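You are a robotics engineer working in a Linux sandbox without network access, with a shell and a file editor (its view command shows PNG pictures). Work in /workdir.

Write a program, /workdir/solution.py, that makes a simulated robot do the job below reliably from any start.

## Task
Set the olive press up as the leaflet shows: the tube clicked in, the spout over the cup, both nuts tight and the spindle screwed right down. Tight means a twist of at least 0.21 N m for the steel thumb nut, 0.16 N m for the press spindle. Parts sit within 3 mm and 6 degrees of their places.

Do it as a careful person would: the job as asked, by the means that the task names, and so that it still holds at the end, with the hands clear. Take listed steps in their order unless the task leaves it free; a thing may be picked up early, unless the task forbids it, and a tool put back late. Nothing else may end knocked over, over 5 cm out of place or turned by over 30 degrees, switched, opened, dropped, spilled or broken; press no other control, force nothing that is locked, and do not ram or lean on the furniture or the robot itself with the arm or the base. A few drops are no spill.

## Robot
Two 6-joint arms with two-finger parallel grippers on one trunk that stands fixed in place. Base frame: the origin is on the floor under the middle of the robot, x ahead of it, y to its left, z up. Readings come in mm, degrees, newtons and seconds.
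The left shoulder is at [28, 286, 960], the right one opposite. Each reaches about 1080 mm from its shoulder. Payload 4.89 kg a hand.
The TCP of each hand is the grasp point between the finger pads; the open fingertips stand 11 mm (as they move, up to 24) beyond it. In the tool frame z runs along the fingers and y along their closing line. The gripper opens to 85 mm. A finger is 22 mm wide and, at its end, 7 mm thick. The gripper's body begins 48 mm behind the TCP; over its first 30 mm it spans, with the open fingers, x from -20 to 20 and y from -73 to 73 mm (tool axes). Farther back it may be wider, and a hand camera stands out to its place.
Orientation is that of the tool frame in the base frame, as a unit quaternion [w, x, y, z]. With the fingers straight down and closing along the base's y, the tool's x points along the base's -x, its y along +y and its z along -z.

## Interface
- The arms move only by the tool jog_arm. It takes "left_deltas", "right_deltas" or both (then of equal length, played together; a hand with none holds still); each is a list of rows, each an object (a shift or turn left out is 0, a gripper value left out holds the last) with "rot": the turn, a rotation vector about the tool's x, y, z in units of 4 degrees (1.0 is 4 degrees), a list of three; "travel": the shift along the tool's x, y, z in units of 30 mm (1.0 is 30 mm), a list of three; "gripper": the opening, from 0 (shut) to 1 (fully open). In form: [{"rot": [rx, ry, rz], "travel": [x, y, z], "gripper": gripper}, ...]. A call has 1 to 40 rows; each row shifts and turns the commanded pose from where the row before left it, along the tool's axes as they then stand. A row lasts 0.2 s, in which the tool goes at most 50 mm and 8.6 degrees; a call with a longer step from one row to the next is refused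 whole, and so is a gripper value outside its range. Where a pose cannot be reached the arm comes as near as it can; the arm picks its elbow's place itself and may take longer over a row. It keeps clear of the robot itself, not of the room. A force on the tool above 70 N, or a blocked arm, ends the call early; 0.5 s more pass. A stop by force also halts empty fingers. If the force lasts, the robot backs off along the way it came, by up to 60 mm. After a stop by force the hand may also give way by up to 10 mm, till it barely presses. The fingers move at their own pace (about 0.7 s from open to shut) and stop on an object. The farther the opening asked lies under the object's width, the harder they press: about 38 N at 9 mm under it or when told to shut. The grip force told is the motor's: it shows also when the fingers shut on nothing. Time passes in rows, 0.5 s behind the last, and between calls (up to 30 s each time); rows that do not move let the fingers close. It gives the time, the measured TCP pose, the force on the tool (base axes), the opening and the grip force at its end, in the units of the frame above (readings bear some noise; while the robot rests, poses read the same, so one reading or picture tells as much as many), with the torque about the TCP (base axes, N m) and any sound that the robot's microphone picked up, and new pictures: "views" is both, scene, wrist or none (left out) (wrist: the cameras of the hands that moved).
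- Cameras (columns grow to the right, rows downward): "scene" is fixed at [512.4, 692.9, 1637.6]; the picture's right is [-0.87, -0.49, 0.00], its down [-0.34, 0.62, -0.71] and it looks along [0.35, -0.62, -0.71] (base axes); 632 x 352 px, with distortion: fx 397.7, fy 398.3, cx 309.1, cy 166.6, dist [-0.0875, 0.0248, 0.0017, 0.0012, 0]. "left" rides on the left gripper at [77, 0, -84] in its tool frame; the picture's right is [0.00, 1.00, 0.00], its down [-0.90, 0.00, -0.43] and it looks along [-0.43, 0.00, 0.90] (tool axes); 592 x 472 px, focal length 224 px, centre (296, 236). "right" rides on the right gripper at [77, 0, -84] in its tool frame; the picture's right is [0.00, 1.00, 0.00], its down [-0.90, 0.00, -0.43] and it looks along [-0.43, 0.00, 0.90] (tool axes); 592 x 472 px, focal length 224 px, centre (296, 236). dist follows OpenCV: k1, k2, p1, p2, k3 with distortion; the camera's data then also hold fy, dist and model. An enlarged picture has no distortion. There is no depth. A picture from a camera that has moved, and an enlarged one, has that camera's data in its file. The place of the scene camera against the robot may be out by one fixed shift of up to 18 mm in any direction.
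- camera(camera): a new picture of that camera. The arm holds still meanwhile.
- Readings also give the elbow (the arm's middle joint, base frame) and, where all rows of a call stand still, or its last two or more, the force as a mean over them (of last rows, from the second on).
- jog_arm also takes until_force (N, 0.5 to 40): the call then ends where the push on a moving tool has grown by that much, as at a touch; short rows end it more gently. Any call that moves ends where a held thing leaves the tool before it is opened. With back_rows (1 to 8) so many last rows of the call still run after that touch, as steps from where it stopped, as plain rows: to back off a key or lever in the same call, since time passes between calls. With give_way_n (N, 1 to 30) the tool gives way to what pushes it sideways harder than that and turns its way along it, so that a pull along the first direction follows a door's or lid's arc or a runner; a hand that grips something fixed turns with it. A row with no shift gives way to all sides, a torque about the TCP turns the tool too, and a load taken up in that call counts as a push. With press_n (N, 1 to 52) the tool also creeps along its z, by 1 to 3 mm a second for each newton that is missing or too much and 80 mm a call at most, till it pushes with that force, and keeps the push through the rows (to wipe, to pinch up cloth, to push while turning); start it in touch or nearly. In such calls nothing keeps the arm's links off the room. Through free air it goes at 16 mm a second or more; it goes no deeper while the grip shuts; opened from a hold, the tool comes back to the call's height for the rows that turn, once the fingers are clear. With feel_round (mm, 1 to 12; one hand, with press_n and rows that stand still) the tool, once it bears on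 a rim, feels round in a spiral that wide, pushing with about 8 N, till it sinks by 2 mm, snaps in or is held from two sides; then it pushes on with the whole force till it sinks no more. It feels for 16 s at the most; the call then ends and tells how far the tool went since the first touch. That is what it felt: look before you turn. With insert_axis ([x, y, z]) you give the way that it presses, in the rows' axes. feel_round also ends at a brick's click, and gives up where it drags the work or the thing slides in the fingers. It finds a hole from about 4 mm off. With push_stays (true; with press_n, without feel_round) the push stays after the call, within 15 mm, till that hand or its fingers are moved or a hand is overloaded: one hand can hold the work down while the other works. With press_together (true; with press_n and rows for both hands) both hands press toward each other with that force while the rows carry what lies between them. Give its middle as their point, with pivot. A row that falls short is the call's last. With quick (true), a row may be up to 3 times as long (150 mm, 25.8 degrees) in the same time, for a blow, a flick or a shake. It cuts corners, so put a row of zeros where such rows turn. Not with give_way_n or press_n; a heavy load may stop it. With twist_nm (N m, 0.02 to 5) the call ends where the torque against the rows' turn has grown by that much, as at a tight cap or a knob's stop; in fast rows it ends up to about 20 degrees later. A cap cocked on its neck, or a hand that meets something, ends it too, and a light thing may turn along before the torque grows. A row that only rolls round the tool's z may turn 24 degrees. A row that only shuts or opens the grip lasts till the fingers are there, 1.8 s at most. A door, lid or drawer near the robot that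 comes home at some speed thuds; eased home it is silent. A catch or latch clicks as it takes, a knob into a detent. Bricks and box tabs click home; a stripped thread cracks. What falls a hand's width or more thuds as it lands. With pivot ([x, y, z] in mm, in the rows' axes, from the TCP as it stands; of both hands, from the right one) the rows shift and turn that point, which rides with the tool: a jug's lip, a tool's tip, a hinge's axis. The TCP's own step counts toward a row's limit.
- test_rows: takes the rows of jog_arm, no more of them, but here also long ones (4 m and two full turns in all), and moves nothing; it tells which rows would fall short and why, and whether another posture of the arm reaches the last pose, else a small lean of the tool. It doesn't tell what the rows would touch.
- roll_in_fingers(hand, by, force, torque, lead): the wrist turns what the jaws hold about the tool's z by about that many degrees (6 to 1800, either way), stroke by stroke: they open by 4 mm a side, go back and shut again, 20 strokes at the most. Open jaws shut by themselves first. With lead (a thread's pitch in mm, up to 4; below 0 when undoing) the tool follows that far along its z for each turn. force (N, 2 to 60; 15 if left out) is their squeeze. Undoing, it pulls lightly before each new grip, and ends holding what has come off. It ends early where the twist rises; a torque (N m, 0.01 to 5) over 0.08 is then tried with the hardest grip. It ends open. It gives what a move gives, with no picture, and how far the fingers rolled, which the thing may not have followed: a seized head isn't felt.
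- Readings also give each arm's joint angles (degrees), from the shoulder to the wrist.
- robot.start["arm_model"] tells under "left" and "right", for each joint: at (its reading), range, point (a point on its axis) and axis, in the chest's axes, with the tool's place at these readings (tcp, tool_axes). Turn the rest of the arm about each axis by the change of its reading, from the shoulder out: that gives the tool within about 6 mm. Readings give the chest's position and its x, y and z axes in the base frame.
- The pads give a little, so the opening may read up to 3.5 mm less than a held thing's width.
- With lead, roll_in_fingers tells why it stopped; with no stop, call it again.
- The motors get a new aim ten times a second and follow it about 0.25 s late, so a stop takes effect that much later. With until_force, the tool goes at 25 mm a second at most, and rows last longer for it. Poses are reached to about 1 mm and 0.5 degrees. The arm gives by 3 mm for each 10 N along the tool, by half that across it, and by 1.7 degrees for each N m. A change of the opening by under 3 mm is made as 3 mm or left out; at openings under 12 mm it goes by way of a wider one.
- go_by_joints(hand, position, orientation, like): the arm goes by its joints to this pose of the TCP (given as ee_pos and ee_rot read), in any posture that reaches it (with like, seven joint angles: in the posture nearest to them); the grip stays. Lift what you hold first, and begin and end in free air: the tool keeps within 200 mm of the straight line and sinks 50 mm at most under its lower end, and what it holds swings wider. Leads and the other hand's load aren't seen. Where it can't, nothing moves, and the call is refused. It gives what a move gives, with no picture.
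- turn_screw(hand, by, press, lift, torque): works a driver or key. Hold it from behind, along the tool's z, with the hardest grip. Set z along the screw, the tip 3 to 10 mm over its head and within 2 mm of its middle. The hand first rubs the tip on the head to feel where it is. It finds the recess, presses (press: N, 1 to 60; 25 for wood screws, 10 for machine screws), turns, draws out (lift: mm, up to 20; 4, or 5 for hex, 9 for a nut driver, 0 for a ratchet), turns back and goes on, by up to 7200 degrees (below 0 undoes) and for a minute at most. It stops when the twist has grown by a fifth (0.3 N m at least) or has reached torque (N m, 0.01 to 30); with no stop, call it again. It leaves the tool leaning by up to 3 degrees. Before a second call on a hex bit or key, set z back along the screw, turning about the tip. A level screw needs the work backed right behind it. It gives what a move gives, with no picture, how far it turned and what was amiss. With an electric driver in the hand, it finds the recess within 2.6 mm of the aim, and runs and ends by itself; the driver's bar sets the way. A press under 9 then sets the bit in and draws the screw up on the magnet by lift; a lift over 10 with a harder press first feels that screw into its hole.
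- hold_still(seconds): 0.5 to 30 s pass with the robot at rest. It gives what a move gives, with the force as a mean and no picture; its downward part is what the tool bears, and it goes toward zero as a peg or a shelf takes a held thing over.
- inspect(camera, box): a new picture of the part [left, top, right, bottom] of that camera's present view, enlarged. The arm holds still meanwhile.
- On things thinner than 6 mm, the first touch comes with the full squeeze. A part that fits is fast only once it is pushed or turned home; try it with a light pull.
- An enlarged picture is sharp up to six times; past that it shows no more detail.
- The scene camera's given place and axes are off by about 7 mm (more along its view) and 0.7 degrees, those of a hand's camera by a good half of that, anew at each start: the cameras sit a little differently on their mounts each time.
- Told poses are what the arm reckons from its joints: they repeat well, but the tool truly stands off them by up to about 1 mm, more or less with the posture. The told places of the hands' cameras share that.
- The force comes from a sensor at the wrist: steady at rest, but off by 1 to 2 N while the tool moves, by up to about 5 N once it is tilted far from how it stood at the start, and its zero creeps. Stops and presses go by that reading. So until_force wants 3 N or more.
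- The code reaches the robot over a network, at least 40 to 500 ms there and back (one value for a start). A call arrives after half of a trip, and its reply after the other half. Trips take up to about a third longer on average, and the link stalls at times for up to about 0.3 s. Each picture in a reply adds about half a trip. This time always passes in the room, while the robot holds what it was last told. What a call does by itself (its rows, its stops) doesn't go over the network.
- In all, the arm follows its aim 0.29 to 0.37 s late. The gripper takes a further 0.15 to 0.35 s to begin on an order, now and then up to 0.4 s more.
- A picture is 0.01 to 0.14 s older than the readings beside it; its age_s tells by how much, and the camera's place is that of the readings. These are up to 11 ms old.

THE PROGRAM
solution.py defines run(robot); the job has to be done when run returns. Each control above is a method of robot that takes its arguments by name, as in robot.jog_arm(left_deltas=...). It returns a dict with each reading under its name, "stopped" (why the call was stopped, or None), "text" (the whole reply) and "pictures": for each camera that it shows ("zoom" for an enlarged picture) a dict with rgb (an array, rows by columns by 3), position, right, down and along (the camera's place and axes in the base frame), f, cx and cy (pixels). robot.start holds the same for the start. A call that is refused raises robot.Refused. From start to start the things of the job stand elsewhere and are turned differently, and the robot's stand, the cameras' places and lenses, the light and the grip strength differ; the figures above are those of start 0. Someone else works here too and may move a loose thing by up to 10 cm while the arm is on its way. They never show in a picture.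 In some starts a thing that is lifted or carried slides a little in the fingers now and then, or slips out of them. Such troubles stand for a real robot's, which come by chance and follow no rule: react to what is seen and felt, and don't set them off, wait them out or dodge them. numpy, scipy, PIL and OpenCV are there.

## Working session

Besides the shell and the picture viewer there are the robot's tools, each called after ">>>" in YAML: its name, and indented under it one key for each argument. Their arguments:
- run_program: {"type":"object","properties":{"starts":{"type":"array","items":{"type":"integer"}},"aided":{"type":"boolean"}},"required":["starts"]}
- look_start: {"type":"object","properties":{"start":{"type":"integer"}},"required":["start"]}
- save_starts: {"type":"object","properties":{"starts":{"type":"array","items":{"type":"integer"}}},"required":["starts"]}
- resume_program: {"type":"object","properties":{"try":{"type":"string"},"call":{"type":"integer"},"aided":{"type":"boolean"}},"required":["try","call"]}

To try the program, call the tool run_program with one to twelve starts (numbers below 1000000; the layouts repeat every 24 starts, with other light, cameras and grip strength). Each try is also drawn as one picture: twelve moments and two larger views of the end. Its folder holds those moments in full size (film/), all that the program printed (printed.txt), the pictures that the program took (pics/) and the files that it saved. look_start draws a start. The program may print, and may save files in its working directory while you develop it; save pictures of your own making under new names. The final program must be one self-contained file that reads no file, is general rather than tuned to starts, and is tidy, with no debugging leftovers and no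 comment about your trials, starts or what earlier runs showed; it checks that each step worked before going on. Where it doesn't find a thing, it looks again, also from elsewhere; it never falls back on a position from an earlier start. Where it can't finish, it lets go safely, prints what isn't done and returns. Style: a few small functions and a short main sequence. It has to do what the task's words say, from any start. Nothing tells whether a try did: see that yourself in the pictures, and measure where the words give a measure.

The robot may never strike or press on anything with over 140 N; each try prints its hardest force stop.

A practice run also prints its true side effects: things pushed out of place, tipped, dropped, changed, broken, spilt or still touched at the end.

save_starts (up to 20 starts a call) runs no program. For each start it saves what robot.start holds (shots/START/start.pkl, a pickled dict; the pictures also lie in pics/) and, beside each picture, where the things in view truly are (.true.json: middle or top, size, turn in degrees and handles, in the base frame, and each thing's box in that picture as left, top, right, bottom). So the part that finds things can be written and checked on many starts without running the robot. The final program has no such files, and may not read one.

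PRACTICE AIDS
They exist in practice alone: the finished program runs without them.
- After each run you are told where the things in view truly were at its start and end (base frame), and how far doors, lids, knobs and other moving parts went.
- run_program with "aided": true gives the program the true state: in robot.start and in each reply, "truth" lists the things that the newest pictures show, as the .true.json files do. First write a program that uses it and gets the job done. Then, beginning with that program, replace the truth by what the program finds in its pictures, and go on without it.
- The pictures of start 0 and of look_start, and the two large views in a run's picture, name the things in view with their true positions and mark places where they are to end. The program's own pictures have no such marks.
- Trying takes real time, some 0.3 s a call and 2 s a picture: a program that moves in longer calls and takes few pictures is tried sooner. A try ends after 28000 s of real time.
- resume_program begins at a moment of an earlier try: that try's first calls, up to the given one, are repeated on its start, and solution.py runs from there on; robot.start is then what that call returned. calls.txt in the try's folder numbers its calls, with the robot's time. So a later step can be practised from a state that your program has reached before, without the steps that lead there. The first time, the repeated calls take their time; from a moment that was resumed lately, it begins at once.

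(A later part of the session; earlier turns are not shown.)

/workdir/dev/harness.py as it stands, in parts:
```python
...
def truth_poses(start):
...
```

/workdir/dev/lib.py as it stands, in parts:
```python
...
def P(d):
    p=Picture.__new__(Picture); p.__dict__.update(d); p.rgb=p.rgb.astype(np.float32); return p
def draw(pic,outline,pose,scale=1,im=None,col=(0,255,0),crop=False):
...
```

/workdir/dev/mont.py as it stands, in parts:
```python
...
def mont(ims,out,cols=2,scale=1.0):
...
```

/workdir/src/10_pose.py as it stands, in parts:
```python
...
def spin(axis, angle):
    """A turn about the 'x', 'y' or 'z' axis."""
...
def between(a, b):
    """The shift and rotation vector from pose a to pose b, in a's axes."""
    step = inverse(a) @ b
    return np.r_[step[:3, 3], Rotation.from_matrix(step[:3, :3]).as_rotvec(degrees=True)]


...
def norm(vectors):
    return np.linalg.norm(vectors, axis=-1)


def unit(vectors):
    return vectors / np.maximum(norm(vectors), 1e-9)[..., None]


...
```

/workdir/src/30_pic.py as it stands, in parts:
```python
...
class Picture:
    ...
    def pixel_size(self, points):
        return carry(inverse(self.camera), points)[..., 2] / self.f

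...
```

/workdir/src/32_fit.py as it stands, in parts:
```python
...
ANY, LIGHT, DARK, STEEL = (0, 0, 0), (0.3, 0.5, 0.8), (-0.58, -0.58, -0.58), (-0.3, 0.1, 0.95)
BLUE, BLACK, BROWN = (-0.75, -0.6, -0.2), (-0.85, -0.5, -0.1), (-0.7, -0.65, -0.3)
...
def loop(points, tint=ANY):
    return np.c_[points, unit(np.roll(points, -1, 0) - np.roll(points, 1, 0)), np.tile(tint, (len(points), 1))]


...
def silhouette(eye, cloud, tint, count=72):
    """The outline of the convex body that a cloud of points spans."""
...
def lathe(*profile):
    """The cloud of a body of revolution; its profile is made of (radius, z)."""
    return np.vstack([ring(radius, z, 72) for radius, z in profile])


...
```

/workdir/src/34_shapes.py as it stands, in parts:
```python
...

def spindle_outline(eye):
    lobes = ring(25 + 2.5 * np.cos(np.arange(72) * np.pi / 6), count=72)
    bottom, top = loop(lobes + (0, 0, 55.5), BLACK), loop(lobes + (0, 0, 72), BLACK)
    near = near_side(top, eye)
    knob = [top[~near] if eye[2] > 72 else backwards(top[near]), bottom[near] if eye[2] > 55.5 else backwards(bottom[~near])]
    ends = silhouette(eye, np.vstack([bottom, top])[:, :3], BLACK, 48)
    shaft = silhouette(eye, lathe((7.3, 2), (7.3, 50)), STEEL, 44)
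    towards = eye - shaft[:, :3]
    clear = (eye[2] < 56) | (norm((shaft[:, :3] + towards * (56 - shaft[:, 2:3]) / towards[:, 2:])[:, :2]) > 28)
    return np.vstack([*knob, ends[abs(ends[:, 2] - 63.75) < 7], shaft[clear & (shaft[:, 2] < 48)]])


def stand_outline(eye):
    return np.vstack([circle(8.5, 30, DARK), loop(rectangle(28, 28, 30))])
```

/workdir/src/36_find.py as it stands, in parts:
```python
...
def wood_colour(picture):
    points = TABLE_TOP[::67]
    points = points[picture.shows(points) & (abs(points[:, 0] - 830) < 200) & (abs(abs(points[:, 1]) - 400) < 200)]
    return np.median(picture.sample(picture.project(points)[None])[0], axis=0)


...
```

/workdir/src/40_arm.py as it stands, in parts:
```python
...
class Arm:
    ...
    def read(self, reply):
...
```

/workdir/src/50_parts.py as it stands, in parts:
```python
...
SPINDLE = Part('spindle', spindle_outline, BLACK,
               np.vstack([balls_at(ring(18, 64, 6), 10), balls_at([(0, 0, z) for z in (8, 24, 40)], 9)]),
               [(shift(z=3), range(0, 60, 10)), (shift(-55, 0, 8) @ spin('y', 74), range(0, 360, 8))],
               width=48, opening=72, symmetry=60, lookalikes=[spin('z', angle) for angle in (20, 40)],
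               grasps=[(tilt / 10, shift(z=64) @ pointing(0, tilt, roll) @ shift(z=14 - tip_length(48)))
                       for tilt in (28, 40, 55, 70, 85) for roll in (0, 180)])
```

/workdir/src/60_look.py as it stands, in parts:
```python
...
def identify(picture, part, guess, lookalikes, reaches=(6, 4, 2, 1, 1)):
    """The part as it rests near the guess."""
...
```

```bash
cd /workdir && cat dev/harness.py dev/common.py dev/t6.py dev/t7.py dev/g2.py dev/lib.py; tail -40 runs/018_start0/solution.py; tail -30 runs/021_start0/solution.py
```

```text
import pickle, os, time
np.set_printoptions(suppress=True, precision=2, linewidth=200)
_LOG = open('log.txt', 'w')
_ST = dict(calls=0, clock=0, n=0, truth=None)
def log(*a):
    _LOG.write(f"[{_ST['calls']} {_ST['clock']:.0f}s] " + ' '.join(f'{x:.2f}' if isinstance(x, float) else str(x) for x in a) + '\n'); _LOG.flush()
class Wrap:
    def __init__(s, robot): s._r = robot; s.start = _ST['start'] = robot.start; s.Refused = robot.Refused
    def __getattr__(s, k):
        f = getattr(s._r, k)
        def g(**kw):
            _ST['calls'] += 1
            r = f(**kw)
            _ST['clock'] = r.get('clock', _ST['clock'])
            if r.get('truth'): _ST['truth'] = r['truth']
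            for l in r.get('text', '').split('\n'):
                if l and not l.startswith(('clock', 'left', 'right', 'chest')) and k != 'inspect' and 'as much as was asked' not in l: log('   TEXT', l[:230])
            if r.get('stopped') and 'as much as was asked' not in r['stopped']:
                for h in ('left', 'right'):
                    if h + '_deltas' in kw: log('   at', np.array(r[h + '_ee_pos']), r[h + '_force'], r[h + '_opening'])
            return r
        return g
def _slim(p):
    d = dict(vars(p)); d['rgb'] = d['rgb'].astype(np.uint8); return d
def _shot(tag, pictures, items, data=None):
    _ST['n'] += 1; ims = []
    for pic in pictures:
        im = np.ascontiguousarray(pic.rgb[..., ::-1].astype(np.uint8))
        for outline, pose in items:
            e = outline(carry(inverse(pose), pic.camera[:3, 3])); X = carry(pose, e[:, :3])
            for u, k in zip(pic.project(X), pic.shows(X)):
                cv2.circle(im, tuple(int(round(a * 8)) for a in np.clip(u, -999, 9999)), 8, (0, 255, 0) if k else (255, 0, 255), -1, cv2.LINE_AA, 3)
        cv2.putText(im, f"{_ST['calls']} {tag}", (4, 20), 0, 0.7, (0, 255, 255), 2); ims.append(im)
    name = f"f{_ST['calls']:04d}_{tag.split()[0]}"
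    cv2.imwrite(name + '.jpg', np.hstack(ims))
    pickle.dump(([_slim(p) for p in pictures], [T for _, T in items], data), open(name + '.pkl', 'wb'))
_PICS = []
_snap = Arm.snap
def _snap2(self, *a):
    _PICS.append(_snap(self, *a)); del _PICS[:-4]; return _PICS[-1]
Arm.snap = _snap2
_look_at, _look_round, _check_hold = look_at, look_round, check_hold
def look_at(arm, part, guess, *a, **k):
    t = _look_at(arm, part, guess, *a, **k); _shot(f'look_{part.name} {t.mark:.2f}', _PICS[-1:], [(part.outline, t.pose)], guess); return t
def look_round(arm, *a):
    _look_round(arm, *a); _shot('round', _PICS[-1:], [(t.part.outline, t.pose) for t in arm.things], arm.press)
def check_hold(arm, part, observer=None):
    guess = arm.pose @ arm.held
    try: return _check_hold(arm, part, observer)
    finally:
        if arm.held is not None: _shot(f'hold_{part.name}', _PICS[-2 if observer else -1:], [(part.outline, arm.pose @ arm.held)], (guess, arm.pose))
def truth(*names):
    return [(t['centre'], t['yaw'], t['tilt']) for t in _ST['truth'] or [] if t['name'].split()[-1] in names]
_KEYS = ('load', 'correction', 'aim', 'mount', 'press', 'held', 'pose', 'joints', 'opening', 'wood', 'rest')
def save_state(name, arms, extra=None):
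    log('STATE', name)
    arms = sorted(arms, key=lambda A: A.side)
    things = [[(t.part.name, t.pose, t.mark) for t in A.things] for A in arms]
    pickle.dump(dict(calls=_ST['calls'], clock=_ST['clock'], blocks={k: v for k, v in arms[0].blocks.items() if isinstance(k, str)}, things=things, extra=extra,
                     arms=[{k: getattr(A, k) for k in _KEYS} for A in arms], start={k: v for k, v in _ST['start'].items() if k != 'truth'}), open(f'state_{name}.pkl', 'wb'))
def load_state(robot, path):
    st = pickle.load(open(path, 'rb'))
    now = getattr(robot, 'start', None)
    robot.start = _ST['start'] = st['start']
    L, R = Arm(robot, 'left', st['blocks']), Arm(robot, 'right', st['blocks']); L.other, R.other = R, L
    for A, d, things in zip((L, R), st['arms'], st['things']):
        A.__dict__.update(d); A.things = [Thing(globals()[n.upper()], T, m) for n, T, m in things]
        A.blocks.update({t: t.part.blocks(t.pose) for t in A.things})
        if now and A.side + '_ee_pos' in now:
            was = A.pose; A.read(now)
            if norm(between(was, A.pose)) > 1: log('RESUME DIFFERS', A.side, between(was, A.pose)); A.aim = A.pose
    _ST['calls'] = st['calls']
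    return L, R, st['extra']
def truth_poses(start):
    import json, glob
    seen = {}
    if not isinstance(start, int): seen = {(t['name'], tuple(t['centre'])): t for t in start}
    for f in glob.glob(f'/workdir/shots/{start}/pics/*.true.json') if isinstance(start, int) else []:
        for t in json.load(open(f))['things']: seen[(t['name'], tuple(t['centre']))] = t
    out = {}
    for (n, c), t in sorted(seen.items()):
        n = n if n == 'spindle block' else n.split()[-1]
        T = shift(*c) @ spin('z', t['yaw'])
        T = dict(pan=T @ spin('z', 90) @ shift(14.5, 0, -12), beam=T @ spin('z', 90) @ shift(z=-12), tube=T @ spin('y', 90) @ shift(z=-31),
                 spindle=T @ spin('z', -90) @ spin('y', t['tilt']) @ spin('z', 90) @ shift(z=-36.5), mat=T @ spin('z', 90) @ spin('y', 90), disc=T @ spin('z', 90) @ spin('y', 90)).get(n, T @ shift(z=740 - c[2]))
        out.setdefault(n, []).append(T)
    return out
def new_cell(robot):
    blocks = {'table': [TABLE_BLOCK], 'unseen': [(*TABLE_BLOCK[:6], 945)], 'rack': []}
    L, R = Arm(robot, 'left', blocks), Arm(robot, 'right', blocks); L.other, R.other = R, L
    return L, R
def back_off(arms):
    for A in arms:
        if A.held is not None or A.pose[2, 3] < 900:
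            A.load, A.held = [], None
            A.grip(60); A.move(shift(z=60) @ A.pose)
def get(arms, part, parts, seat, rise=0):
    for _ in range(4):
        try: return bring(arms, part, parts, seat, rise)
        except Trouble as e: log('TROUBLE', e); back_off(arms)
    raise Trouble('gave up')
def done(arms, A, part, parts, goal, name=None):
    A.blocks[name or part.name] = part.blocks(goal); parts.remove(part)
    save_state(name or part.name, arms, [p.name for p in parts])
def back_off(arms):
    for A in arms:
        if A.held is not None or A.pose[2, 3] < 900:
            A.load, A.held = [], None
            A.grip(60); A.move(shift(z=60) @ A.pose)
def get(arms, part, parts, seat, rise=0):
    for _ in range(4):
        try: return bring(arms, part, parts, seat, rise)
        except Trouble as e: log('TROUBLE', e); back_off(arms)
    raise Trouble('gave up')
def done(arms, A, part, parts, goal, name=None):
    A.blocks[name or part.name] = part.blocks(goal); parts.remove(part)
    save_state(name or part.name, arms, [p.name for p in parts])
def run(robot):
    robot = Wrap(robot)
    L, R = new_cell(robot); arms = (R, L)
    parts = [CUP, PAN, TUBE, MAT, MAT, DISC, MAT, MAT, BLOCK, BEAM, NUT, NUT, SPINDLE]
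    survey(arms, parts)
    save_state('cal', arms)
    for part, seat in ((CUP, shift(RING_X, 0, BOARD)), (PAN, shift(0, 0, BED)), (TUBE, shift(0, 0, BED + 3))):
        A, goal = get(arms, part, parts, seat)
        check_hold(A, part, A.other if part is TUBE else None)
        save_state('over_' + part.name, arms, goal)
        tool = goal @ inverse(A.held)
        if part is TUBE:
            lower(A, tool, 22)
            A.jog([{}] * 10, press_n=45, feel_round=3, insert_axis=list(-A.pose[2, :3]))
            log('push', A.pose[:3, 3] - tool[:3, 3], A.force, A.moment)
            check_hold(A, part, A.other)
        else:
            lower(A, tool, 12)
        release(A, part)
        t = look_at(A, part, goal); log('placed', between(goal, t.pose), t.mark, truth(part.name))
        done(arms, A, part, parts, goal)
def run(robot):
    robot = Wrap(robot)
    L, R, names = load_state(robot, '/workdir/runs/018_start0/state_tube.pkl'); arms = (R, L)
    A = L
    tr = lambda: truth('tube', 'pan')
    A.grip(50)
    tool = A.press @ shift(z=814) @ grasp((0, 0, 40), 22, -15, 25)
    A.move(tool @ BACK); A.move(tool, step=8); A.grip(10)
    log([t for t in _ST['truth'] if 'tube' in t['name']])
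    def lift():
        for z in (0, 3, 6, 9, 6, 3, 0):
            A.move(shift(z=z) @ tool); log(z, A.feel(), tr())
    lift()
    A.grip(30)
    for y in (5, 7, 9, 11, 13, 0):
        A.move(tool @ shift(y=y)); log('side', y, A.feel(), tr())
    A.grip(10); lift()
    A.grip(40); A.move(tool @ BACK)
exec(open('/workdir/dev/lib.py').read())
import time
Y0={0:-50,1:-50,2:50,3:-50,4:0,5:0,6:0,7:-50,8:-50,9:-50,10:-100,11:0,12:0,13:-50,14:50,15:0,16:0,17:0,18:0,19:-100,20:-50,21:-50,22:-50,23:50}
order=['cup','pan','tube','mat','disc','block','beam','nut','spindle','spindle block']
seat=dict(cup=[shift(RING_X,0,BOARD)],pan=[shift(z=BED)],tube=[shift(z=814)],mat=[shift(z=860),shift(z=873)],disc=[shift(z=860)],block=[shift(z=858)],beam=[shift(z=904)],nut=[shift(0,-105,938),shift(0,105,938)],spindle=[shift(z=925)])
for s in range(24):
    tp=truth_poses(s); press=shift(870,Y0[s]); out=[]
    L,R,_=state('runs/014_start0/state_cal.pkl')
    for name in sys.argv[1:]:
        part=globals()[name.upper()]; A=L if name in('cup','pan','tube','beam') else R
        A.blocks.clear(); A.blocks.update(table=[TABLE_BLOCK],press=press_blocks(press))
        things=[Thing(STAND if n=='spindle block' else globals()[n.upper()],T,1) for n in order[order.index(name):] for T in tp.get(n,[])]
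        A.blocks.update({t:t.part.blocks(t.pose) for t in things})
        A.blocks['rack']=[(*T[:2,3],bearing(T[:,2]),26,52,0,RACK_TOP) for T in tp['mat']+tp['disc']]
        for n in order[:order.index(name)]:
            if n!='nut': A.blocks[n]=globals()[n.upper()].blocks(press@(seat[n][0] if n not in('mat','disc') else shift(z=830)))
        for k,t in enumerate(t for t in things if t.part is part):
            for S in seat[name]:
                seats=part.turned(press@S); p=plan_grasp(A,t,seats,part.grasps); tag=''
                if not p: p=plan_shift(A,t,seats); tag='SHIFT '
                ix=p and [i for i,(c,h) in enumerate([*part.grasps,*part.makeshifts]) if h is p.hold][0]
                out.append(f"{name} {tag}"+(f"{p.ease:.0f} g{ix}{'F'*p.flipped} el{backward(A.side,p.here@p.hold,p.flipped)[2]:.0f}/{backward(A.side,p.seat@p.hold,p.flipped)[2]:.0f}" if p else 'NONE'))
    print(s,'; '.join(out))
import glob,pickle,sys,json
sys.path.insert(0,'/workdir/dev')
from mont import mont
exec(''.join(open(f).read() for f in sorted(glob.glob('/workdir/src/*.py'))))
np.set_printoptions(suppress=True,precision=2,linewidth=170)
def P(d):
    p=Picture.__new__(Picture); p.__dict__.update(d); p.rgb=p.rgb.astype(np.float32); return p
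def draw(pic,outline,pose,scale=1,im=None,col=(0,255,0),crop=False):
    if im is None: im=cv2.resize(pic.rgb[...,::-1].astype(np.uint8),None,fx=scale,fy=scale,interpolation=cv2.INTER_CUBIC)
    e=outline(carry(inverse(pose),pic.camera[:3,3])); X=carry(pose,e[:,:3]); s=pic.shows(X)
    U=(pic.project(X)+0.5)*scale-0.5
    for u,k in zip(U,s):
        cv2.circle(im,tuple(int(round(a*8)) for a in np.clip(u,-999,9999)),8,col if k else (255,0,255),-1,cv2.LINE_AA,3)
    if crop:
        a=np.maximum(U.min(0)-crop,0).astype(int); b=(U.max(0)+crop).astype(int); im=im[a[1]:b[1],a[0]:b[0]]
    return im
exec('def truth_poses'+open('/workdir/dev/harness.py').read().split('def truth_poses')[1].split('def new_cell')[0])
def startpic(s,side):
    d=pickle.load(open(f'/workdir/shots/{s}/start.pkl','rb')); p=Picture(d['pictures'][side],np.eye(4),np.empty((0,4))); return p
def log(*a): print(*(f'{x:.2f}' if isinstance(x,float) else x for x in a))
_ST={}
exec('def load_state'+open('/workdir/dev/harness.py').read().split('def load_state')[1].split('def truth_poses')[0])
def state(p): return load_state(type('R',(),{})(),p)
def shot(pat):
    ps,T,data=pickle.load(open(glob.glob(pat)[0],'rb')); return [P(p) for p in ps],T,data
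        try: return bring(arms, part, parts, seat, rise)
        except Trouble as e: log('TROUBLE', e); back_off(arms)
    raise Trouble('gave up')
def done(arms, A, part, parts, goal, name=None):
    A.blocks[name or part.name] = part.blocks(goal); parts.remove(part)
    save_state(name or part.name, arms, [p.name for p in parts])
def click(A, top):
    blocks = A.obstacles('tube', 'table')
    tools = [top @ grasp((0, 0, 0), 0, az, tilt) @ shift(x=-11 * np.sign(tilt)) for az in range(-60, 61, 15) for tilt in (15, 25, 35)]
    tool = max(tools, key=lambda T: A.ease([T, shift(z=25) @ T], False, 0, blocks))
    A.go(shift(z=25) @ tool); A.grip(0)
    A.settle(shift(z=8) @ tool)
    log('click from', A.joints, tool[:3, 2], A.feel())
    for depth in range(0, 48, 4):
        A.follow(shift(z=-depth) @ tool)
        if 'snap' in A.sounds or A.force[2] > 55: break
    A.move(shift(z=30) @ tool, step=10)
def run(robot):
    robot = Wrap(robot)
    L, R, goal = load_state(robot, '/workdir/runs/014_start0/state_over_tube.pkl'); arms = (R, L)
    parts = [TUBE, MAT, MAT, DISC, MAT, MAT, BLOCK, BEAM, NUT, NUT, SPINDLE]
    A = L; tool = goal @ inverse(A.held)
    lower(A, tool, 22)
    release(A, TUBE)
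    A.blocks['tube'] = TUBE.blocks(goal)
    click(A, A.press @ shift(z=878))
    done(arms, A, TUBE, parts, goal)
    top = 814
    for k, part in enumerate((MAT, MAT, DISC, MAT, MAT)):
        z = max(856, top + 23)
        A, goal = get(arms, part, parts, shift(z=z))
        check_hold(A, part, A.other)
        save_state(f'over_layer{k}', arms, goal)
        tool = goal @ inverse(A.held)
        lower(A, tool, 890 - z, beyond=0)
        check_hold(A, part, A.other)
        release(A, part, 8)
        log('layer', k, truth(part.name, 'pan'))
        top += part.width
        done(arms, A, part, parts, A.press @ shift(z=top - 7), f'layer{k}')
    save_state(name or part.name, arms, [p.name for p in parts])
def run(robot):
    robot = Wrap(robot)
    L, R, names = load_state(robot, '/workdir/runs/020_start0/state_layer1.pkl'); arms = (R, L)
    parts = [globals()[n.upper()] for n in names]
    top = 834
    for k, part in enumerate((DISC, MAT, MAT), 2):
        z = max(860, top + 25)
        A, goal = get(arms, part, parts, shift(z=z))
        check_hold(A, part, A.other)
        save_state(f'over_layer{k}', arms, goal)
        tool = goal @ inverse(A.held)
        lower(A, tool, 890 - z, beyond=0)
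        check_hold(A, part, A.other)
        release(A, part, 8)
        log('layer', k, truth(part.name, 'pan', 'tube'))
        top += part.width
        done(arms, A, part, parts, A.press @ shift(z=top - 7), f'layer{k}')
    part = BLOCK
    A, goal = get(arms, part, parts, shift(z=top))
    check_hold(A, part, A.other)
    save_state('over_block', arms, goal)
    lower(A, goal @ inverse(A.held), 24)
    release(A, part)
    t = look_at(A, part, goal); log('placed', between(goal, t.pose), t.mark, truth(part.name, 'mat', 'disc', 'pan', 'tube'))
    done(arms, A, part, parts, goal)
    part = BEAM
    A, goal = get(arms, part, parts, shift(z=SHOULDERS))
    check_hold(A, part, A.other)
    save_state('over_beam', arms, goal)
```

View /workdir/start0/pics/000_scene.png

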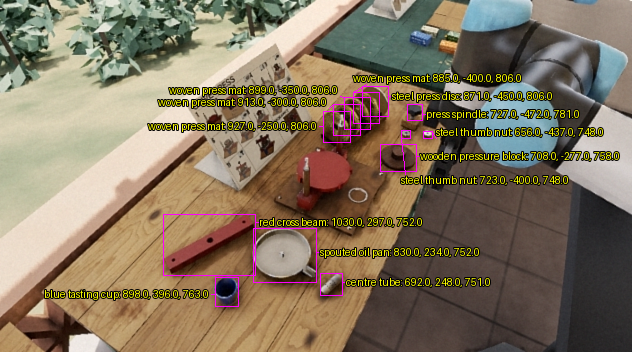

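```bash
cd /workdir && grep -i spindle tab.txt | head -60; ls runs; cat dev/mont.py; cat dev/f2.py
```

```text
    press spindle [727.0, -472.0, 781.0] [55.0, 48.0, 73.0] -97.0 0 [745.0, 818.0] 
    press spindle [774.0, -566.0, 757.0] [55.0, 48.0, 73.0] -114.0 74 [724.0, 790.0] 
    press spindle [721.0, -377.0, 776.0] [55.0, 48.0, 73.0] 80.0 0 [740.0, 813.0] 
    spindle block [685.0, -370.0, 755.0] [56.0, 56.0, 30.0] -108.0 0 [740.0, 770.0] 
    press spindle [768.0, -559.0, 757.0] [55.0, 48.0, 73.0] 95.0 74 [724.0, 790.0] 
    press spindle [789.0, -511.0, 757.0] [55.0, 48.0, 73.0] -87.0 74 [724.0, 790.0] 
    spindle block [750.0, -412.0, 755.0] [56.0, 56.0, 30.0] -90.0 0 [740.0, 770.0] 
    press spindle [806.0, -532.0, 757.0] [55.0, 48.0, 73.0] -121.0 74 [724.0, 790.0] 
    press spindle [795.0, -465.0, 757.0] [55.0, 48.0, 73.0] -1.0 74 [724.0, 790.0] 
    spindle block [750.0, -412.0, 755.0] [56.0, 56.0, 30.0] -90.0 0 [740.0, 770.0] 
    press spindle [892.0, -605.0, 757.0] [55.0, 48.0, 73.0] 56.0 74 [724.0, 790.0] 
    spindle block [750.0, -512.0, 755.0] [56.0, 56.0, 30.0] -90.0 0 [740.0, 770.0] 
    press spindle [716.0, -482.0, 757.0] [55.0, 48.0, 73.0] 33.0 74 [724.0, 790.0] 
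    spindle block [756.0, -455.0, 755.0] [56.0, 56.0, 30.0] -88.0 0 [740.0, 770.0] 
    press spindle [840.0, -559.0, 757.0] [55.0, 48.0, 73.0] -8.0 74 [724.0, 790.0] 
    spindle block [750.0, -462.0, 755.0] [56.0, 56.0, 30.0] -90.0 0 [740.0, 770.0] 
    press spindle [779.0, -498.0, 781.0] [55.0, 48.0, 73.0] -90.0 0 [745.0, 818.0] 
    press spindle [703.0, -503.0, 757.0] [55.0, 48.0, 73.0] 58.0 74 [724.0, 790.0] 
    press spindle [743.0, -517.0, 757.0] [55.0, 48.0, 73.0] -56.0 74 [724.0, 790.0] 
    spindle block [750.0, -412.0, 755.0] [56.0, 56.0, 30.0] -90.0 0 [740.0, 770.0] 
    press spindle [876.0, -604.0, 757.0] [55.0, 48.0, 73.0] -180.0 74 [724.0, 790.0] 
    press spindle [677.0, -464.0, 757.0] [55.0, 48.0, 73.0] 43.0 74 [724.0, 790.0] 
    spindle block [750.0, -362.0, 755.0] [56.0, 56.0, 30.0] -90.0 0 [740.0, 770.0] 
    press spindle [799.0, -526.0, 757.0] [55.0, 48.0, 73.0] -30.0 74 [724.0, 790.0] 
    press spindle [811.0, -495.0, 757.0] [55.0, 48.0, 73.0] 151.0 74 [724.0, 790.0] 
    press spindle [735.0, -529.0, 757.0] [55.0, 48.0, 73.0] 35.0 74 [724.0, 790.0] 
    spindle block [750.0, -412.0, 755.0] [56.0, 56.0, 30.0] -90.0 0 [740.0, 770.0] 
    press spindle [784.0, -443.0, 757.0] [55.0, 48.0, 73.0] 65.0 74 [724.0, 790.0] 
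    press spindle [765.0, -566.0, 776.0] [55.0, 48.0, 73.0] -86.0 0 [740.0, 813.0] 
    press spindle [764.0, -529.0, 757.0] [55.0, 48.0, 73.0] -63.0 74 [724.0, 790.0] 
    spindle block [747.0, -482.0, 755.0] [56.0, 56.0, 30.0] -111.0 0 [740.0, 770.0] 
    press spindle [729.0, -586.0, 757.0] [55.0, 48.0, 73.0] 102.0 74 [724.0, 790.0] 
    press spindle [674.0, -463.0, 757.0] [55.0, 48.0, 73.0] 25.0 74 [724.0, 790.0] 
    press spindle [681.0, -370.0, 757.0] [55.0, 48.0, 73.0] -59.0 74 [724.0, 790.0] 
    spindle block [750.0, -362.0, 755.0] [56.0, 56.0, 30.0] -90.0 0 [740.0, 770.0] 
002_start1
004_start0
005_start0
006_start0
007_start0
008_start0
009_start0
009_start18
009_start21
010_start0
010_start18
010_start21
011_start0
012_start26
012_start28
012_start32
012_start34
012_start37
012_start40
012_start43
012_start47
013_start0
014_start0
014_start1
014_start5
015_start5
016_start0
017_start0
018_start0
019_start0
020_start0
021_start0
022_start0
023_start0
import sys,cv2,numpy as np,pickle
def mont(ims,out,cols=2,scale=1.0):
    ims=[cv2.resize(i,None,fx=scale,fy=scale,interpolation=cv2.INTER_CUBIC if scale>1 else cv2.INTER_AREA) if scale!=1 else i for i in ims]
    h=max(i.shape[0] for i in ims); w=max(i.shape[1] for i in ims)
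    rows=(len(ims)+cols-1)//cols
    M=np.zeros((rows*h,cols*w,3),np.uint8)
    for k,i in enumerate(ims):
        if i.ndim==2: i=cv2.cvtColor(i,cv2.COLOR_GRAY2BGR)
        M[k//cols*h:k//cols*h+i.shape[0],k%cols*w:k%cols*w+i.shape[1]]=i
    cv2.imwrite(out,M)
if __name__=='__main__':
    out,cols,scale=sys.argv[1],int(sys.argv[2]),float(sys.argv[3])
    mont([cv2.imread(f) for f in sys.argv[4:]],out,cols,scale)
exec(open('/workdir/dev/lib.py').read())
import time
for s in (0,21,18):
    d=pickle.load(open(f'runs/010_start{s}/cal.pkl','rb')); wood=wood_colour(P(d['right_over'][0]))
    for k in('right0','right3'):
        p=P(d[k]); p.wood=wood; t=time.time(); c=search(p,BED_PLATE,TABLE_TOP,2); print([(T[:2,3].round().tolist(),round(bearing(T[:,0])),round(float(colour_match(p,bed_outline,T)[0]),2)) for T in c[:2]],round(time.time()-t,1))
ims=[]
for f in sorted(glob.glob('runs/012_start*/over.pkl'))[int(sys.argv[1]):int(sys.argv[2])]:
    d=pickle.load(open(f,'rb')); tp=truth_poses(d['truth']); y0={26:50,28:-50,32:-50,34:-100,37:-50,40:-50,43:-100,47:50}[int(f[14:16])]
    for k in('left','right'):
        p=P(d[k+'_over']); p.wood=wood_colour(p); im=None; out=[]
        area=TABLE_TOP[(TABLE_TOP[:,0]<1075)]
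        area=area[np.array([abs(area[:,0]-830)>120,abs(area[:,1]-y0)>135]).any(0)&(abs(area[:,1]-y0)<670)&((area[:,1]>y0)==(k=='left'))]
        mats=[]
        for part in (CUP,PAN,TUBE,BEAM,MAT,DISC,BLOCK,NUT,SPINDLE,STAND):
            t=time.time(); keep=[]; n={'mat':4,'nut':2}.get(part.name,1)
            gs=search(p,part,area,n+2) if part is not DISC else [T for M in mats for z in(-52,52) for T in [M@shift(z=z)] if all(norm(T[:3,3]-K[:3,3])>25 for K in mats)]
            for T in gs:
                mid=part.bounds(T)[0]
                if len(keep)<n+2 and all(norm(mid-part.bounds(K)[0])>25 for *_,K in keep):
                    T,sh=refine(part.outline,[p],T,shift(*mid),ON_A_LEVEL,(4,2,1.5))
                    keep.append((colour_match(p,part.outline,T)[0],sh,T))
            keep.sort(key=lambda e:-e[0]*e[1])
            if part is MAT: mats=[T for m,s,T in keep[:4] if m>.5]
            real=lambda T:any(norm(part.bounds(T)[0]-part.bounds(K)[0])<(14 if part is not SPINDLE else 45) for K in tp.get({'stand':'spindle block'}.get(part.name,part.name),[]))
            out.append(f"{part.name} "+','.join(f"{'*' if real(T) else ''}{m*100:.0f}/{s*100:.0f}" for m,s,T in keep[:n+1] if m*s>.15 or real(T)))
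            for m,s,T in keep[:n]:
                if m*s>.3: im=draw(p,part.outline,T,1,im)
        print(f[14:16],k[0],'; '.join(o for o in out if not o.endswith(' '))); ims.append(im)
mont(ims[::2]+ims[1::2],'/tmp/o.jpg',len(ims)//2,0.8)
```

```bash
cd /workdir && cat > dev/s3.py <<'E'
exec(open('/workdir/dev/lib.py').read())
ims=[]
for f in sorted(glob.glob('runs/012_start*/over.pkl')):
    d=pickle.load(open(f,'rb')); tp=truth_poses(d['truth'])
    p=P(d['right_over']); p.wood=wood_colour(p)
    if 'spindle' not in tp: continue
    T=tp['spindle'][0]
    t=identify(p,SPINDLE,T,[spin('z',a) for a in (15,30,45)])
    print(f,[ (x['centre'],x['yaw'],x['tilt']) for x in d['truth'] if x['name']=='press spindle'],between(T,t.pose),t.mark, t.pose[2,:].round(2))
    im=draw(p,SPINDLE.outline,t.pose,5,crop=60)
    ims.append(cv2.resize(im,(400,400)))
mont(ims,'/tmp/o.jpg',4)
print(d.keys())
E
python3 dev/s3.py; ls runs/014_start1 | head -80
```

```text
runs/012_start26/over.pkl [([721.0, -377.0, 776.0], 80.0, 0), ([721.0, -377.0, 776.0], 80.0, 0), ([721.0, -377.0, 776.0], 80.0, 0), ([721.0, -377.0, 776.0], 80.0, 0), ([721.0, -377.0, 776.0], 80.0, 0)] [-0.96 -4.13  0.    0.   -0.   30.24] 0.9722222 [  0.    0.    1.  739.5]
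runs/012_start28/over.pkl [([789.0, -511.0, 757.0], -87.0, 74), ([789.0, -511.0, 757.0], -87.0, 74), ([789.0, -511.0, 757.0], -87.0, 74), ([789.0, -511.0, 757.0], -87.0, 74), ([789.0, -511.0, 757.0], -87.0, 74)] [ 1.54 -1.4   4.89  0.16 -3.6  -5.96] 0.44014493 [ -0.08   0.96   0.28 746.94]
runs/012_start32/over.pkl [([716.0, -482.0, 757.0], 33.0, 74), ([716.0, -482.0, 757.0], 33.0, 74), ([716.0, -482.0, 757.0], 33.0, 74), ([716.0, -482.0, 757.0], 33.0, 74), ([716.0, -482.0, 757.0], 33.0, 74)] [-2.22 -0.61  2.11 -0.1  -0.64 17.3 ] 0.4738123 [  0.29   0.92   0.28 746.94]
runs/012_start34/over.pkl [([779.0, -498.0, 781.0], -90.0, 0), ([779.0, -498.0, 781.0], -90.0, 0), ([779.0, -498.0, 781.0], -90.0, 0), ([779.0, -498.0, 781.0], -90.0, 0), ([779.0, -498.0, 781.0], -90.0, 0)] [ 3.44 -3.77 -0.    0.    0.   29.8 ] 0.76270443 [ -0.    0.    1.  744.5]
runs/012_start37/over.pkl [([876.0, -604.0, 757.0], -180.0, 74), ([876.0, -604.0, 757.0], -180.0, 74), ([876.0, -604.0, 757.0], -180.0, 74), ([876.0, -604.0, 757.0], -180.0, 74), ([876.0, -604.0, 757.0], -180.0, 74)] [ 2.4  -0.27  0.93  0.01  0.29  3.81] 0.2381121 [  0.06   0.96   0.28 746.94]
runs/012_start40/over.pkl [([811.0, -495.0, 757.0], 151.0, 74), ([811.0, -495.0, 757.0], 151.0, 74), ([811.0, -495.0, 757.0], 151.0, 74), ([811.0, -495.0, 757.0], 151.0, 74), ([811.0, -495.0, 757.0], 151.0, 74)] [-5.35 -0.24  0.85  0.23  1.73 15.34] 0.61207867 [  0.25   0.93   0.28 746.94]
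runs/012_start43/over.pkl [([765.0, -566.0, 776.0], -86.0, 0), ([765.0, -566.0, 776.0], -86.0, 0), ([765.0, -566.0, 776.0], -86.0, 0), ([765.0, -566.0, 776.0], -86.0, 0), ([765.0, -566.0, 776.0], -86.0, 0)] [-3.11  3.11 -0.   -0.   -0.   27.84] 0.48242027 [  0.   -0.    1.  739.5]
runs/012_start47/over.pkl [([681.0, -370.0, 757.0], -59.0, 74), ([681.0, -370.0, 757.0], -59.0, 74), ([681.0, -370.0, 757.0], -59.0, 74), ([681.0, -370.0, 757.0], -59.0, 74), ([681.0, -370.0, 757.0], -59.0, 74)] [-5.43  0.14 -0.47  0.27  2.8  11.72] 0.46837598 [  0.18   0.94   0.28 746.94]
dict_keys(['truth', 'left_full', 'left_over', 'right_full', 'right_over', 'tube', 'pan', 'beam', 'spindle', 'disc', 'nut', 'block', 'leaflet'])
calls.txt
f0033_round.jpg
f0033_round.pkl
f0037_round.jpg
f0037_round.pkl
f0040_round.jpg
f0040_round.pkl
f0041_look_cup.jpg
f0041_look_cup.pkl
f0045_look_cup.jpg
f0045_look_cup.pkl
f0057_hold_cup.jpg
f0057_hold_cup.pkl
f0066_look_cup.jpg
f0066_look_cup.pkl
f0070_round.jpg
f0070_round.pkl
f0071_look_pan.jpg
f0071_look_pan.pkl
f0075_look_pan.jpg
f0075_look_pan.pkl
f0085_hold_pan.jpg
f0085_hold_pan.pkl
f0091_look_pan.jpg
f0091_look_pan.pkl
f0095_round.jpg
f0095_round.pkl
f0096_look_tube.jpg
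f0096_look_tube.pkl
f0100_look_tube.jpg
f0100_look_tube.pkl
f0115_round.jpg
f0115_round.pkl
f0120_round.jpg
f0120_round.pkl
f0121_look_tube.jpg
f0121_look_tube.pkl
f0125_look_tube.jpg
f0125_look_tube.pkl
f0139_hold_tube.jpg
f0139_hold_tube.pkl
f0148_hold_tube.jpg
f0148_hold_tube.pkl
f0151_look_tube.jpg
f0151_look_tube.pkl
film
film.png
log.txt
pics
printed.txt
solution.py
state_cal.pkl
state_cup.pkl
state_over_cup.pkl
state_over_pan.pkl
state_over_tube.pkl
state_pan.pkl
state_tube.pkl
```

View /tmp/o.jpg

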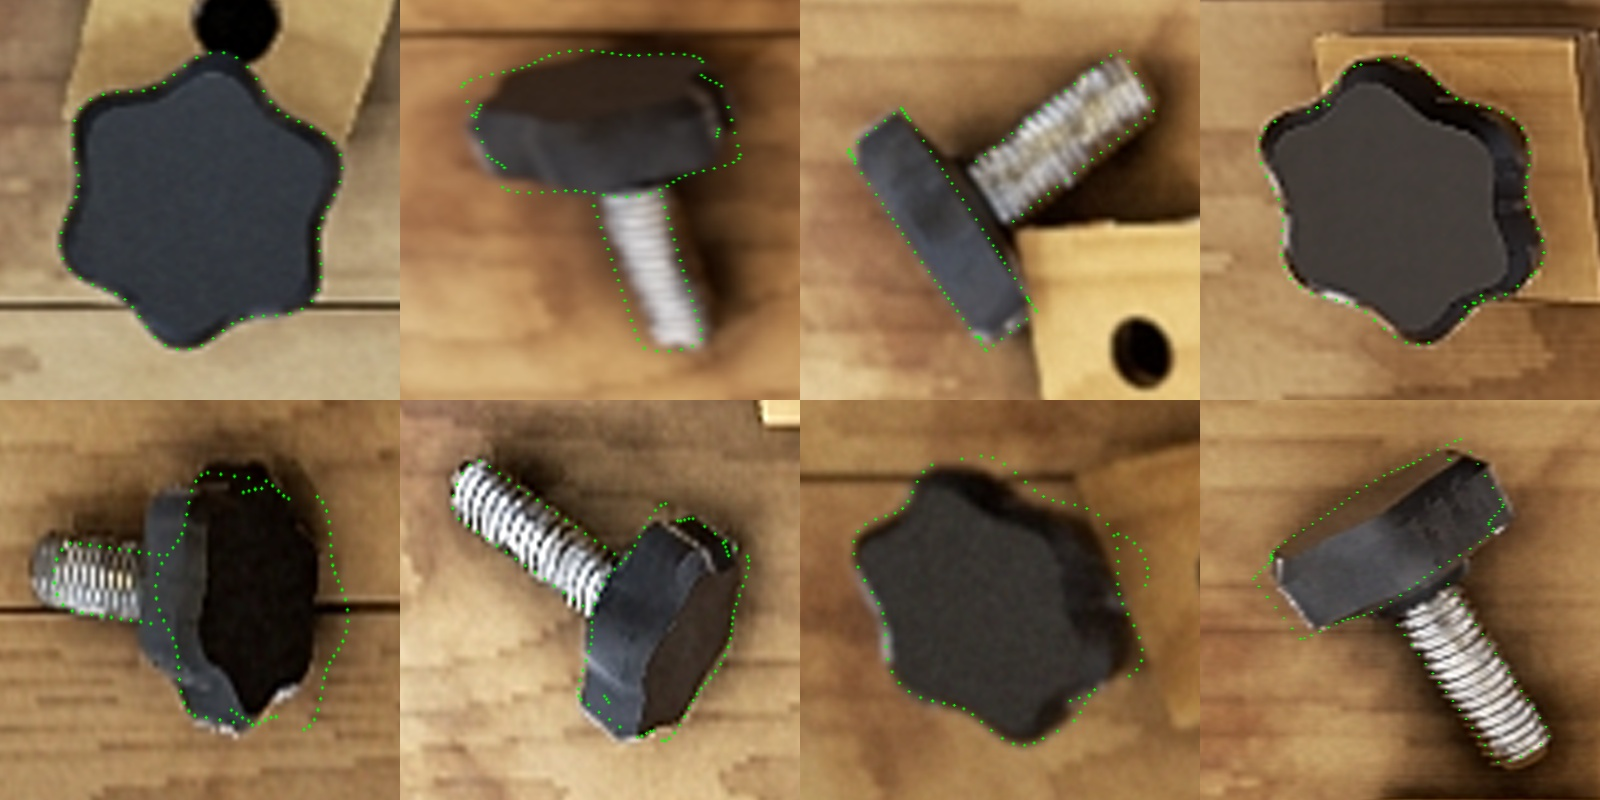

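```bash
cd /workdir && sed -i "s/spindle=T @ spin('z', -90) @ spin('y', t\['tilt'\]) @ spin('z', 90) @ shift(z=-36.5)/spindle=T @ spin('z', -90) @ spin('y', t['tilt']) @ shift(z=-36.5)/" dev/harness.py && cat > dev/s3.py <<'E'
exec(open('/workdir/dev/lib.py').read())
ims=[]
for f in sorted(glob.glob('runs/012_start*/over.pkl')):
    d=pickle.load(open(f,'rb')); tp=truth_poses(d['truth'])
    o=P(d['right_over']); p=d['spindle']
    p=P(p if isinstance(p,dict) else p[0]); p.wood=wood_colour(o)
    T=tp['spindle'][0]
    t=identify(p,SPINDLE,T,[])
    print(f,between(T,t.pose),t.mark, t.pose[2,:].round(2),p.rgb.shape, p.pixel_size(T[:3,3]))
    im=draw(p,SPINDLE.outline,t.pose,2,crop=40)
    ims.append(cv2.resize(im,None,fx=480/max(im.shape),fy=480/max(im.shape)))
mont(ims,'/tmp/o.jpg',4)
E
python3 dev/s3.py
```

```text
runs/012_start26/over.pkl [ 4.41 -0.9   0.   -0.    0.    0.23] 0.875 [ -0.   -0.    1.  739.5] (472, 592, 3) 0.29737000864304236
runs/012_start28/over.pkl [ 1.34  0.86  4.66  3.46 -0.5  15.33] 0.43659654 [ -0.92   0.27   0.28 746.94] (472, 592, 3) 0.2934780165500122
runs/012_start32/over.pkl [ 0.62 -2.14  2.16  0.13  0.   -2.83] 0.5128504 [ -0.96  -0.05   0.28 746.94] (472, 592, 3) 0.2729727617870861
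runs/012_start34/over.pkl [ 3.98  3.06 -0.   -0.    0.    0.07] 0.83268297 [ -0.   -0.    1.  744.5] (472, 592, 3) 0.29506341570085287
runs/012_start37/over.pkl [-1.21  3.18 -4.22 -1.23 -0.    0.1 ] 0.5484656 [ -0.96  -0.     0.28 746.94] (472, 592, 3) 0.27770368262855716
runs/012_start40/over.pkl [ 0.08 -4.94  0.28 -0.21 -0.01 -4.44] 0.54056954 [ -0.96  -0.08   0.28 746.94] (472, 592, 3) 0.27495423507476724
runs/012_start43/over.pkl [-3.45 -2.54 -0.    0.   -0.   -0.49] 0.5471365 [  0.    0.    1.  739.5] (472, 592, 3) 0.2945680868345271
runs/012_start47/over.pkl [-0.12 -4.17 -0.41 -0.25  0.    1.3 ] 0.5735712 [ -0.96   0.02   0.28 746.94] (472, 592, 3) 0.29438093842843754
```

View /tmp/o.jpg

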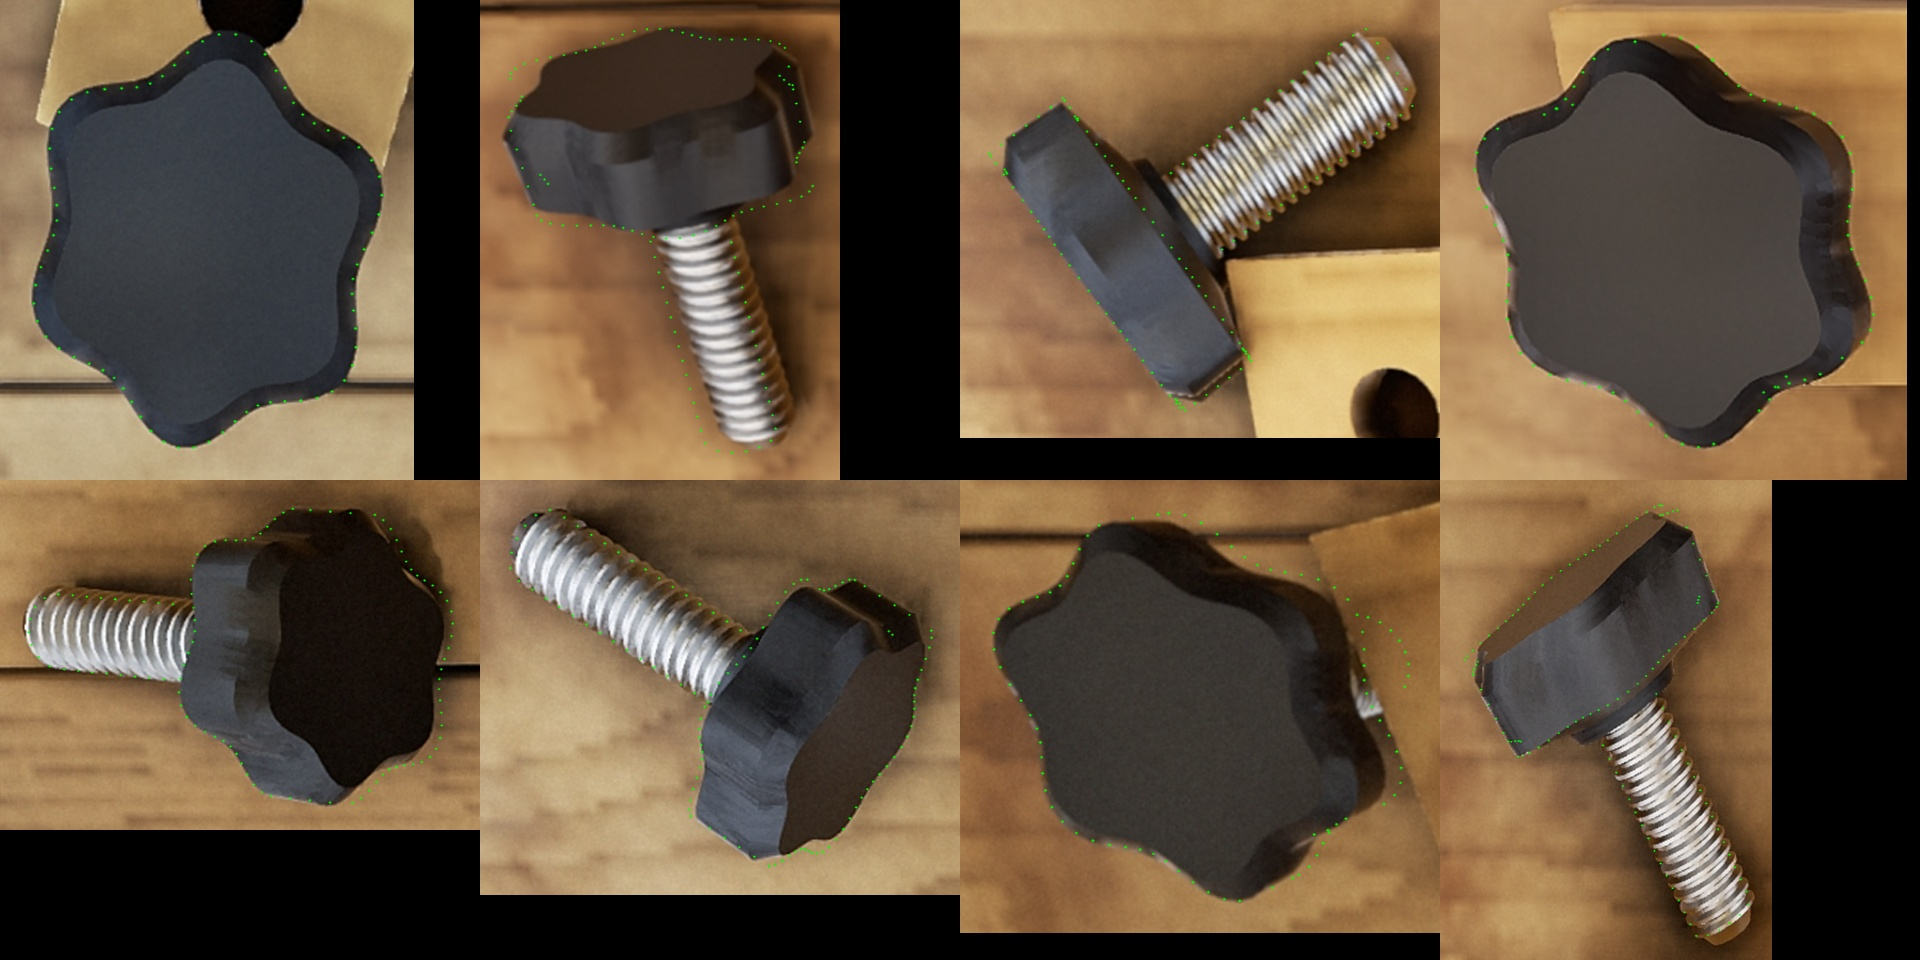

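```bash
cd /workdir && python3 - <<'E'
s=open('src/34_shapes.py').read()
a=s.index('def spindle_outline'); b=s.index('def stand_outline')
s=s[:a]+'''def on_the_knob(points):
    """The points, moved in or out to the six-lobed side of the spindle's knob."""
    x, y, z = points.T
    radius = 24.7 + 2.8 * np.cos(6 * np.arctan2(y, x)) - np.maximum(z - 70, 0)
    return np.c_[unit(points[:, :2]) * radius[:, None], z]


def spindle_outline(eye):
    knob = silhouette(eye, on_the_knob(lathe((1, 56), (1, 70), (1, 73))), BLACK, 90)
    shaft = silhouette(eye, lathe((6, 0), (7.6, 2), (7.6, 50)), STEEL, 56)
    towards = eye - shaft[:, :3]
    clear = (eye[2] < 56) | (norm((shaft[:, :3] + towards * (56 - shaft[:, 2:3]) / towards[:, 2:])[:, :2]) > 28)
    return np.vstack([loop(on_the_knob(knob[:, :3]), BLACK), shaft[clear & (shaft[:, 2] < 48)]])


'''+s[b:]
open('src/34_shapes.py','w').write(s)
E
python3 dev/s3.py; time python3 dev/g2.py spindle
```

```text
runs/012_start26/over.pkl [ 4.63 -0.83  0.    0.    0.    1.1 ] 0.6 [ -0.    0.    1.  739.5] (472, 592, 3) 0.29737000864304236
runs/012_start28/over.pkl [ 1.35  1.64  4.71  4.11 -0.2   4.51] 0.55395776 [ -0.96   0.1    0.28 746.94] (472, 592, 3) 0.2934780165500122
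runs/012_start32/over.pkl [ 0.36 -1.33  1.25  0.63  0.02 -3.48] 0.59770954 [ -0.96  -0.06   0.28 746.94] (472, 592, 3) 0.2729727617870861
runs/012_start34/over.pkl [ 4.33  3.62  0.   -0.    0.   -0.41] 0.67681146 [ -0.   -0.    1.  744.5] (472, 592, 3) 0.29506341570085287
runs/012_start37/over.pkl [-1.31  3.78 -4.58 -0.71 -0.   -0.36] 0.5763845 [ -0.96  -0.01   0.28 746.94] (472, 592, 3) 0.27770368262855716
runs/012_start40/over.pkl [ 0.15 -3.79  0.53  0.77  0.   -0.25] 0.65463614 [ -0.96  -0.     0.28 746.94] (472, 592, 3) 0.27495423507476724
runs/012_start43/over.pkl [-3.67 -0.98 -0.   -0.   -0.   -0.2 ] 0.66566885 [  0.   -0.    1.  739.5] (472, 592, 3) 0.2945680868345271
runs/012_start47/over.pkl [-0.28 -4.48 -0.98 -0.51  0.01  1.6 ] 0.60040474 [ -0.96   0.02   0.28 746.94] (472, 592, 3) 0.29438093842843754
0 spindle 108 g0 el114/58
1 spindle 103 g1 el113/55
2 spindle 105 g2 el119/54
3 spindle 105 g4 el56/76
4 spindle 96 g2 el109/62
5 spindle 103 g1 el106/49
6 spindle 104 g0 el69/51
7 spindle 102 g8 el55/74
8 spindle SHIFT NONE
9 spindle 104 g0 el55/58
10 spindle 108 g0 el104/64
11 spindle 107 g2 el59/62
12 spindle 101 g2 el111/62
13 spindle 101 g4 el59/76
14 spindle 106 g2 el74/54
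15 spindle 102 g0 el89/51
16 spindle 101 g6 el71/72
17 spindle 106 g2 el58/62
18 spindle 103 g6 el73/72
19 spindle 107 g0 el104/64
20 spindle SHIFT NONE
21 spindle 104 g4 el67/76
22 spindle 107 g0 el75/58
23 spindle 101 g2 el126/54
real	0m3.434s
user	0m3.411s
sys	0m0.160s
```

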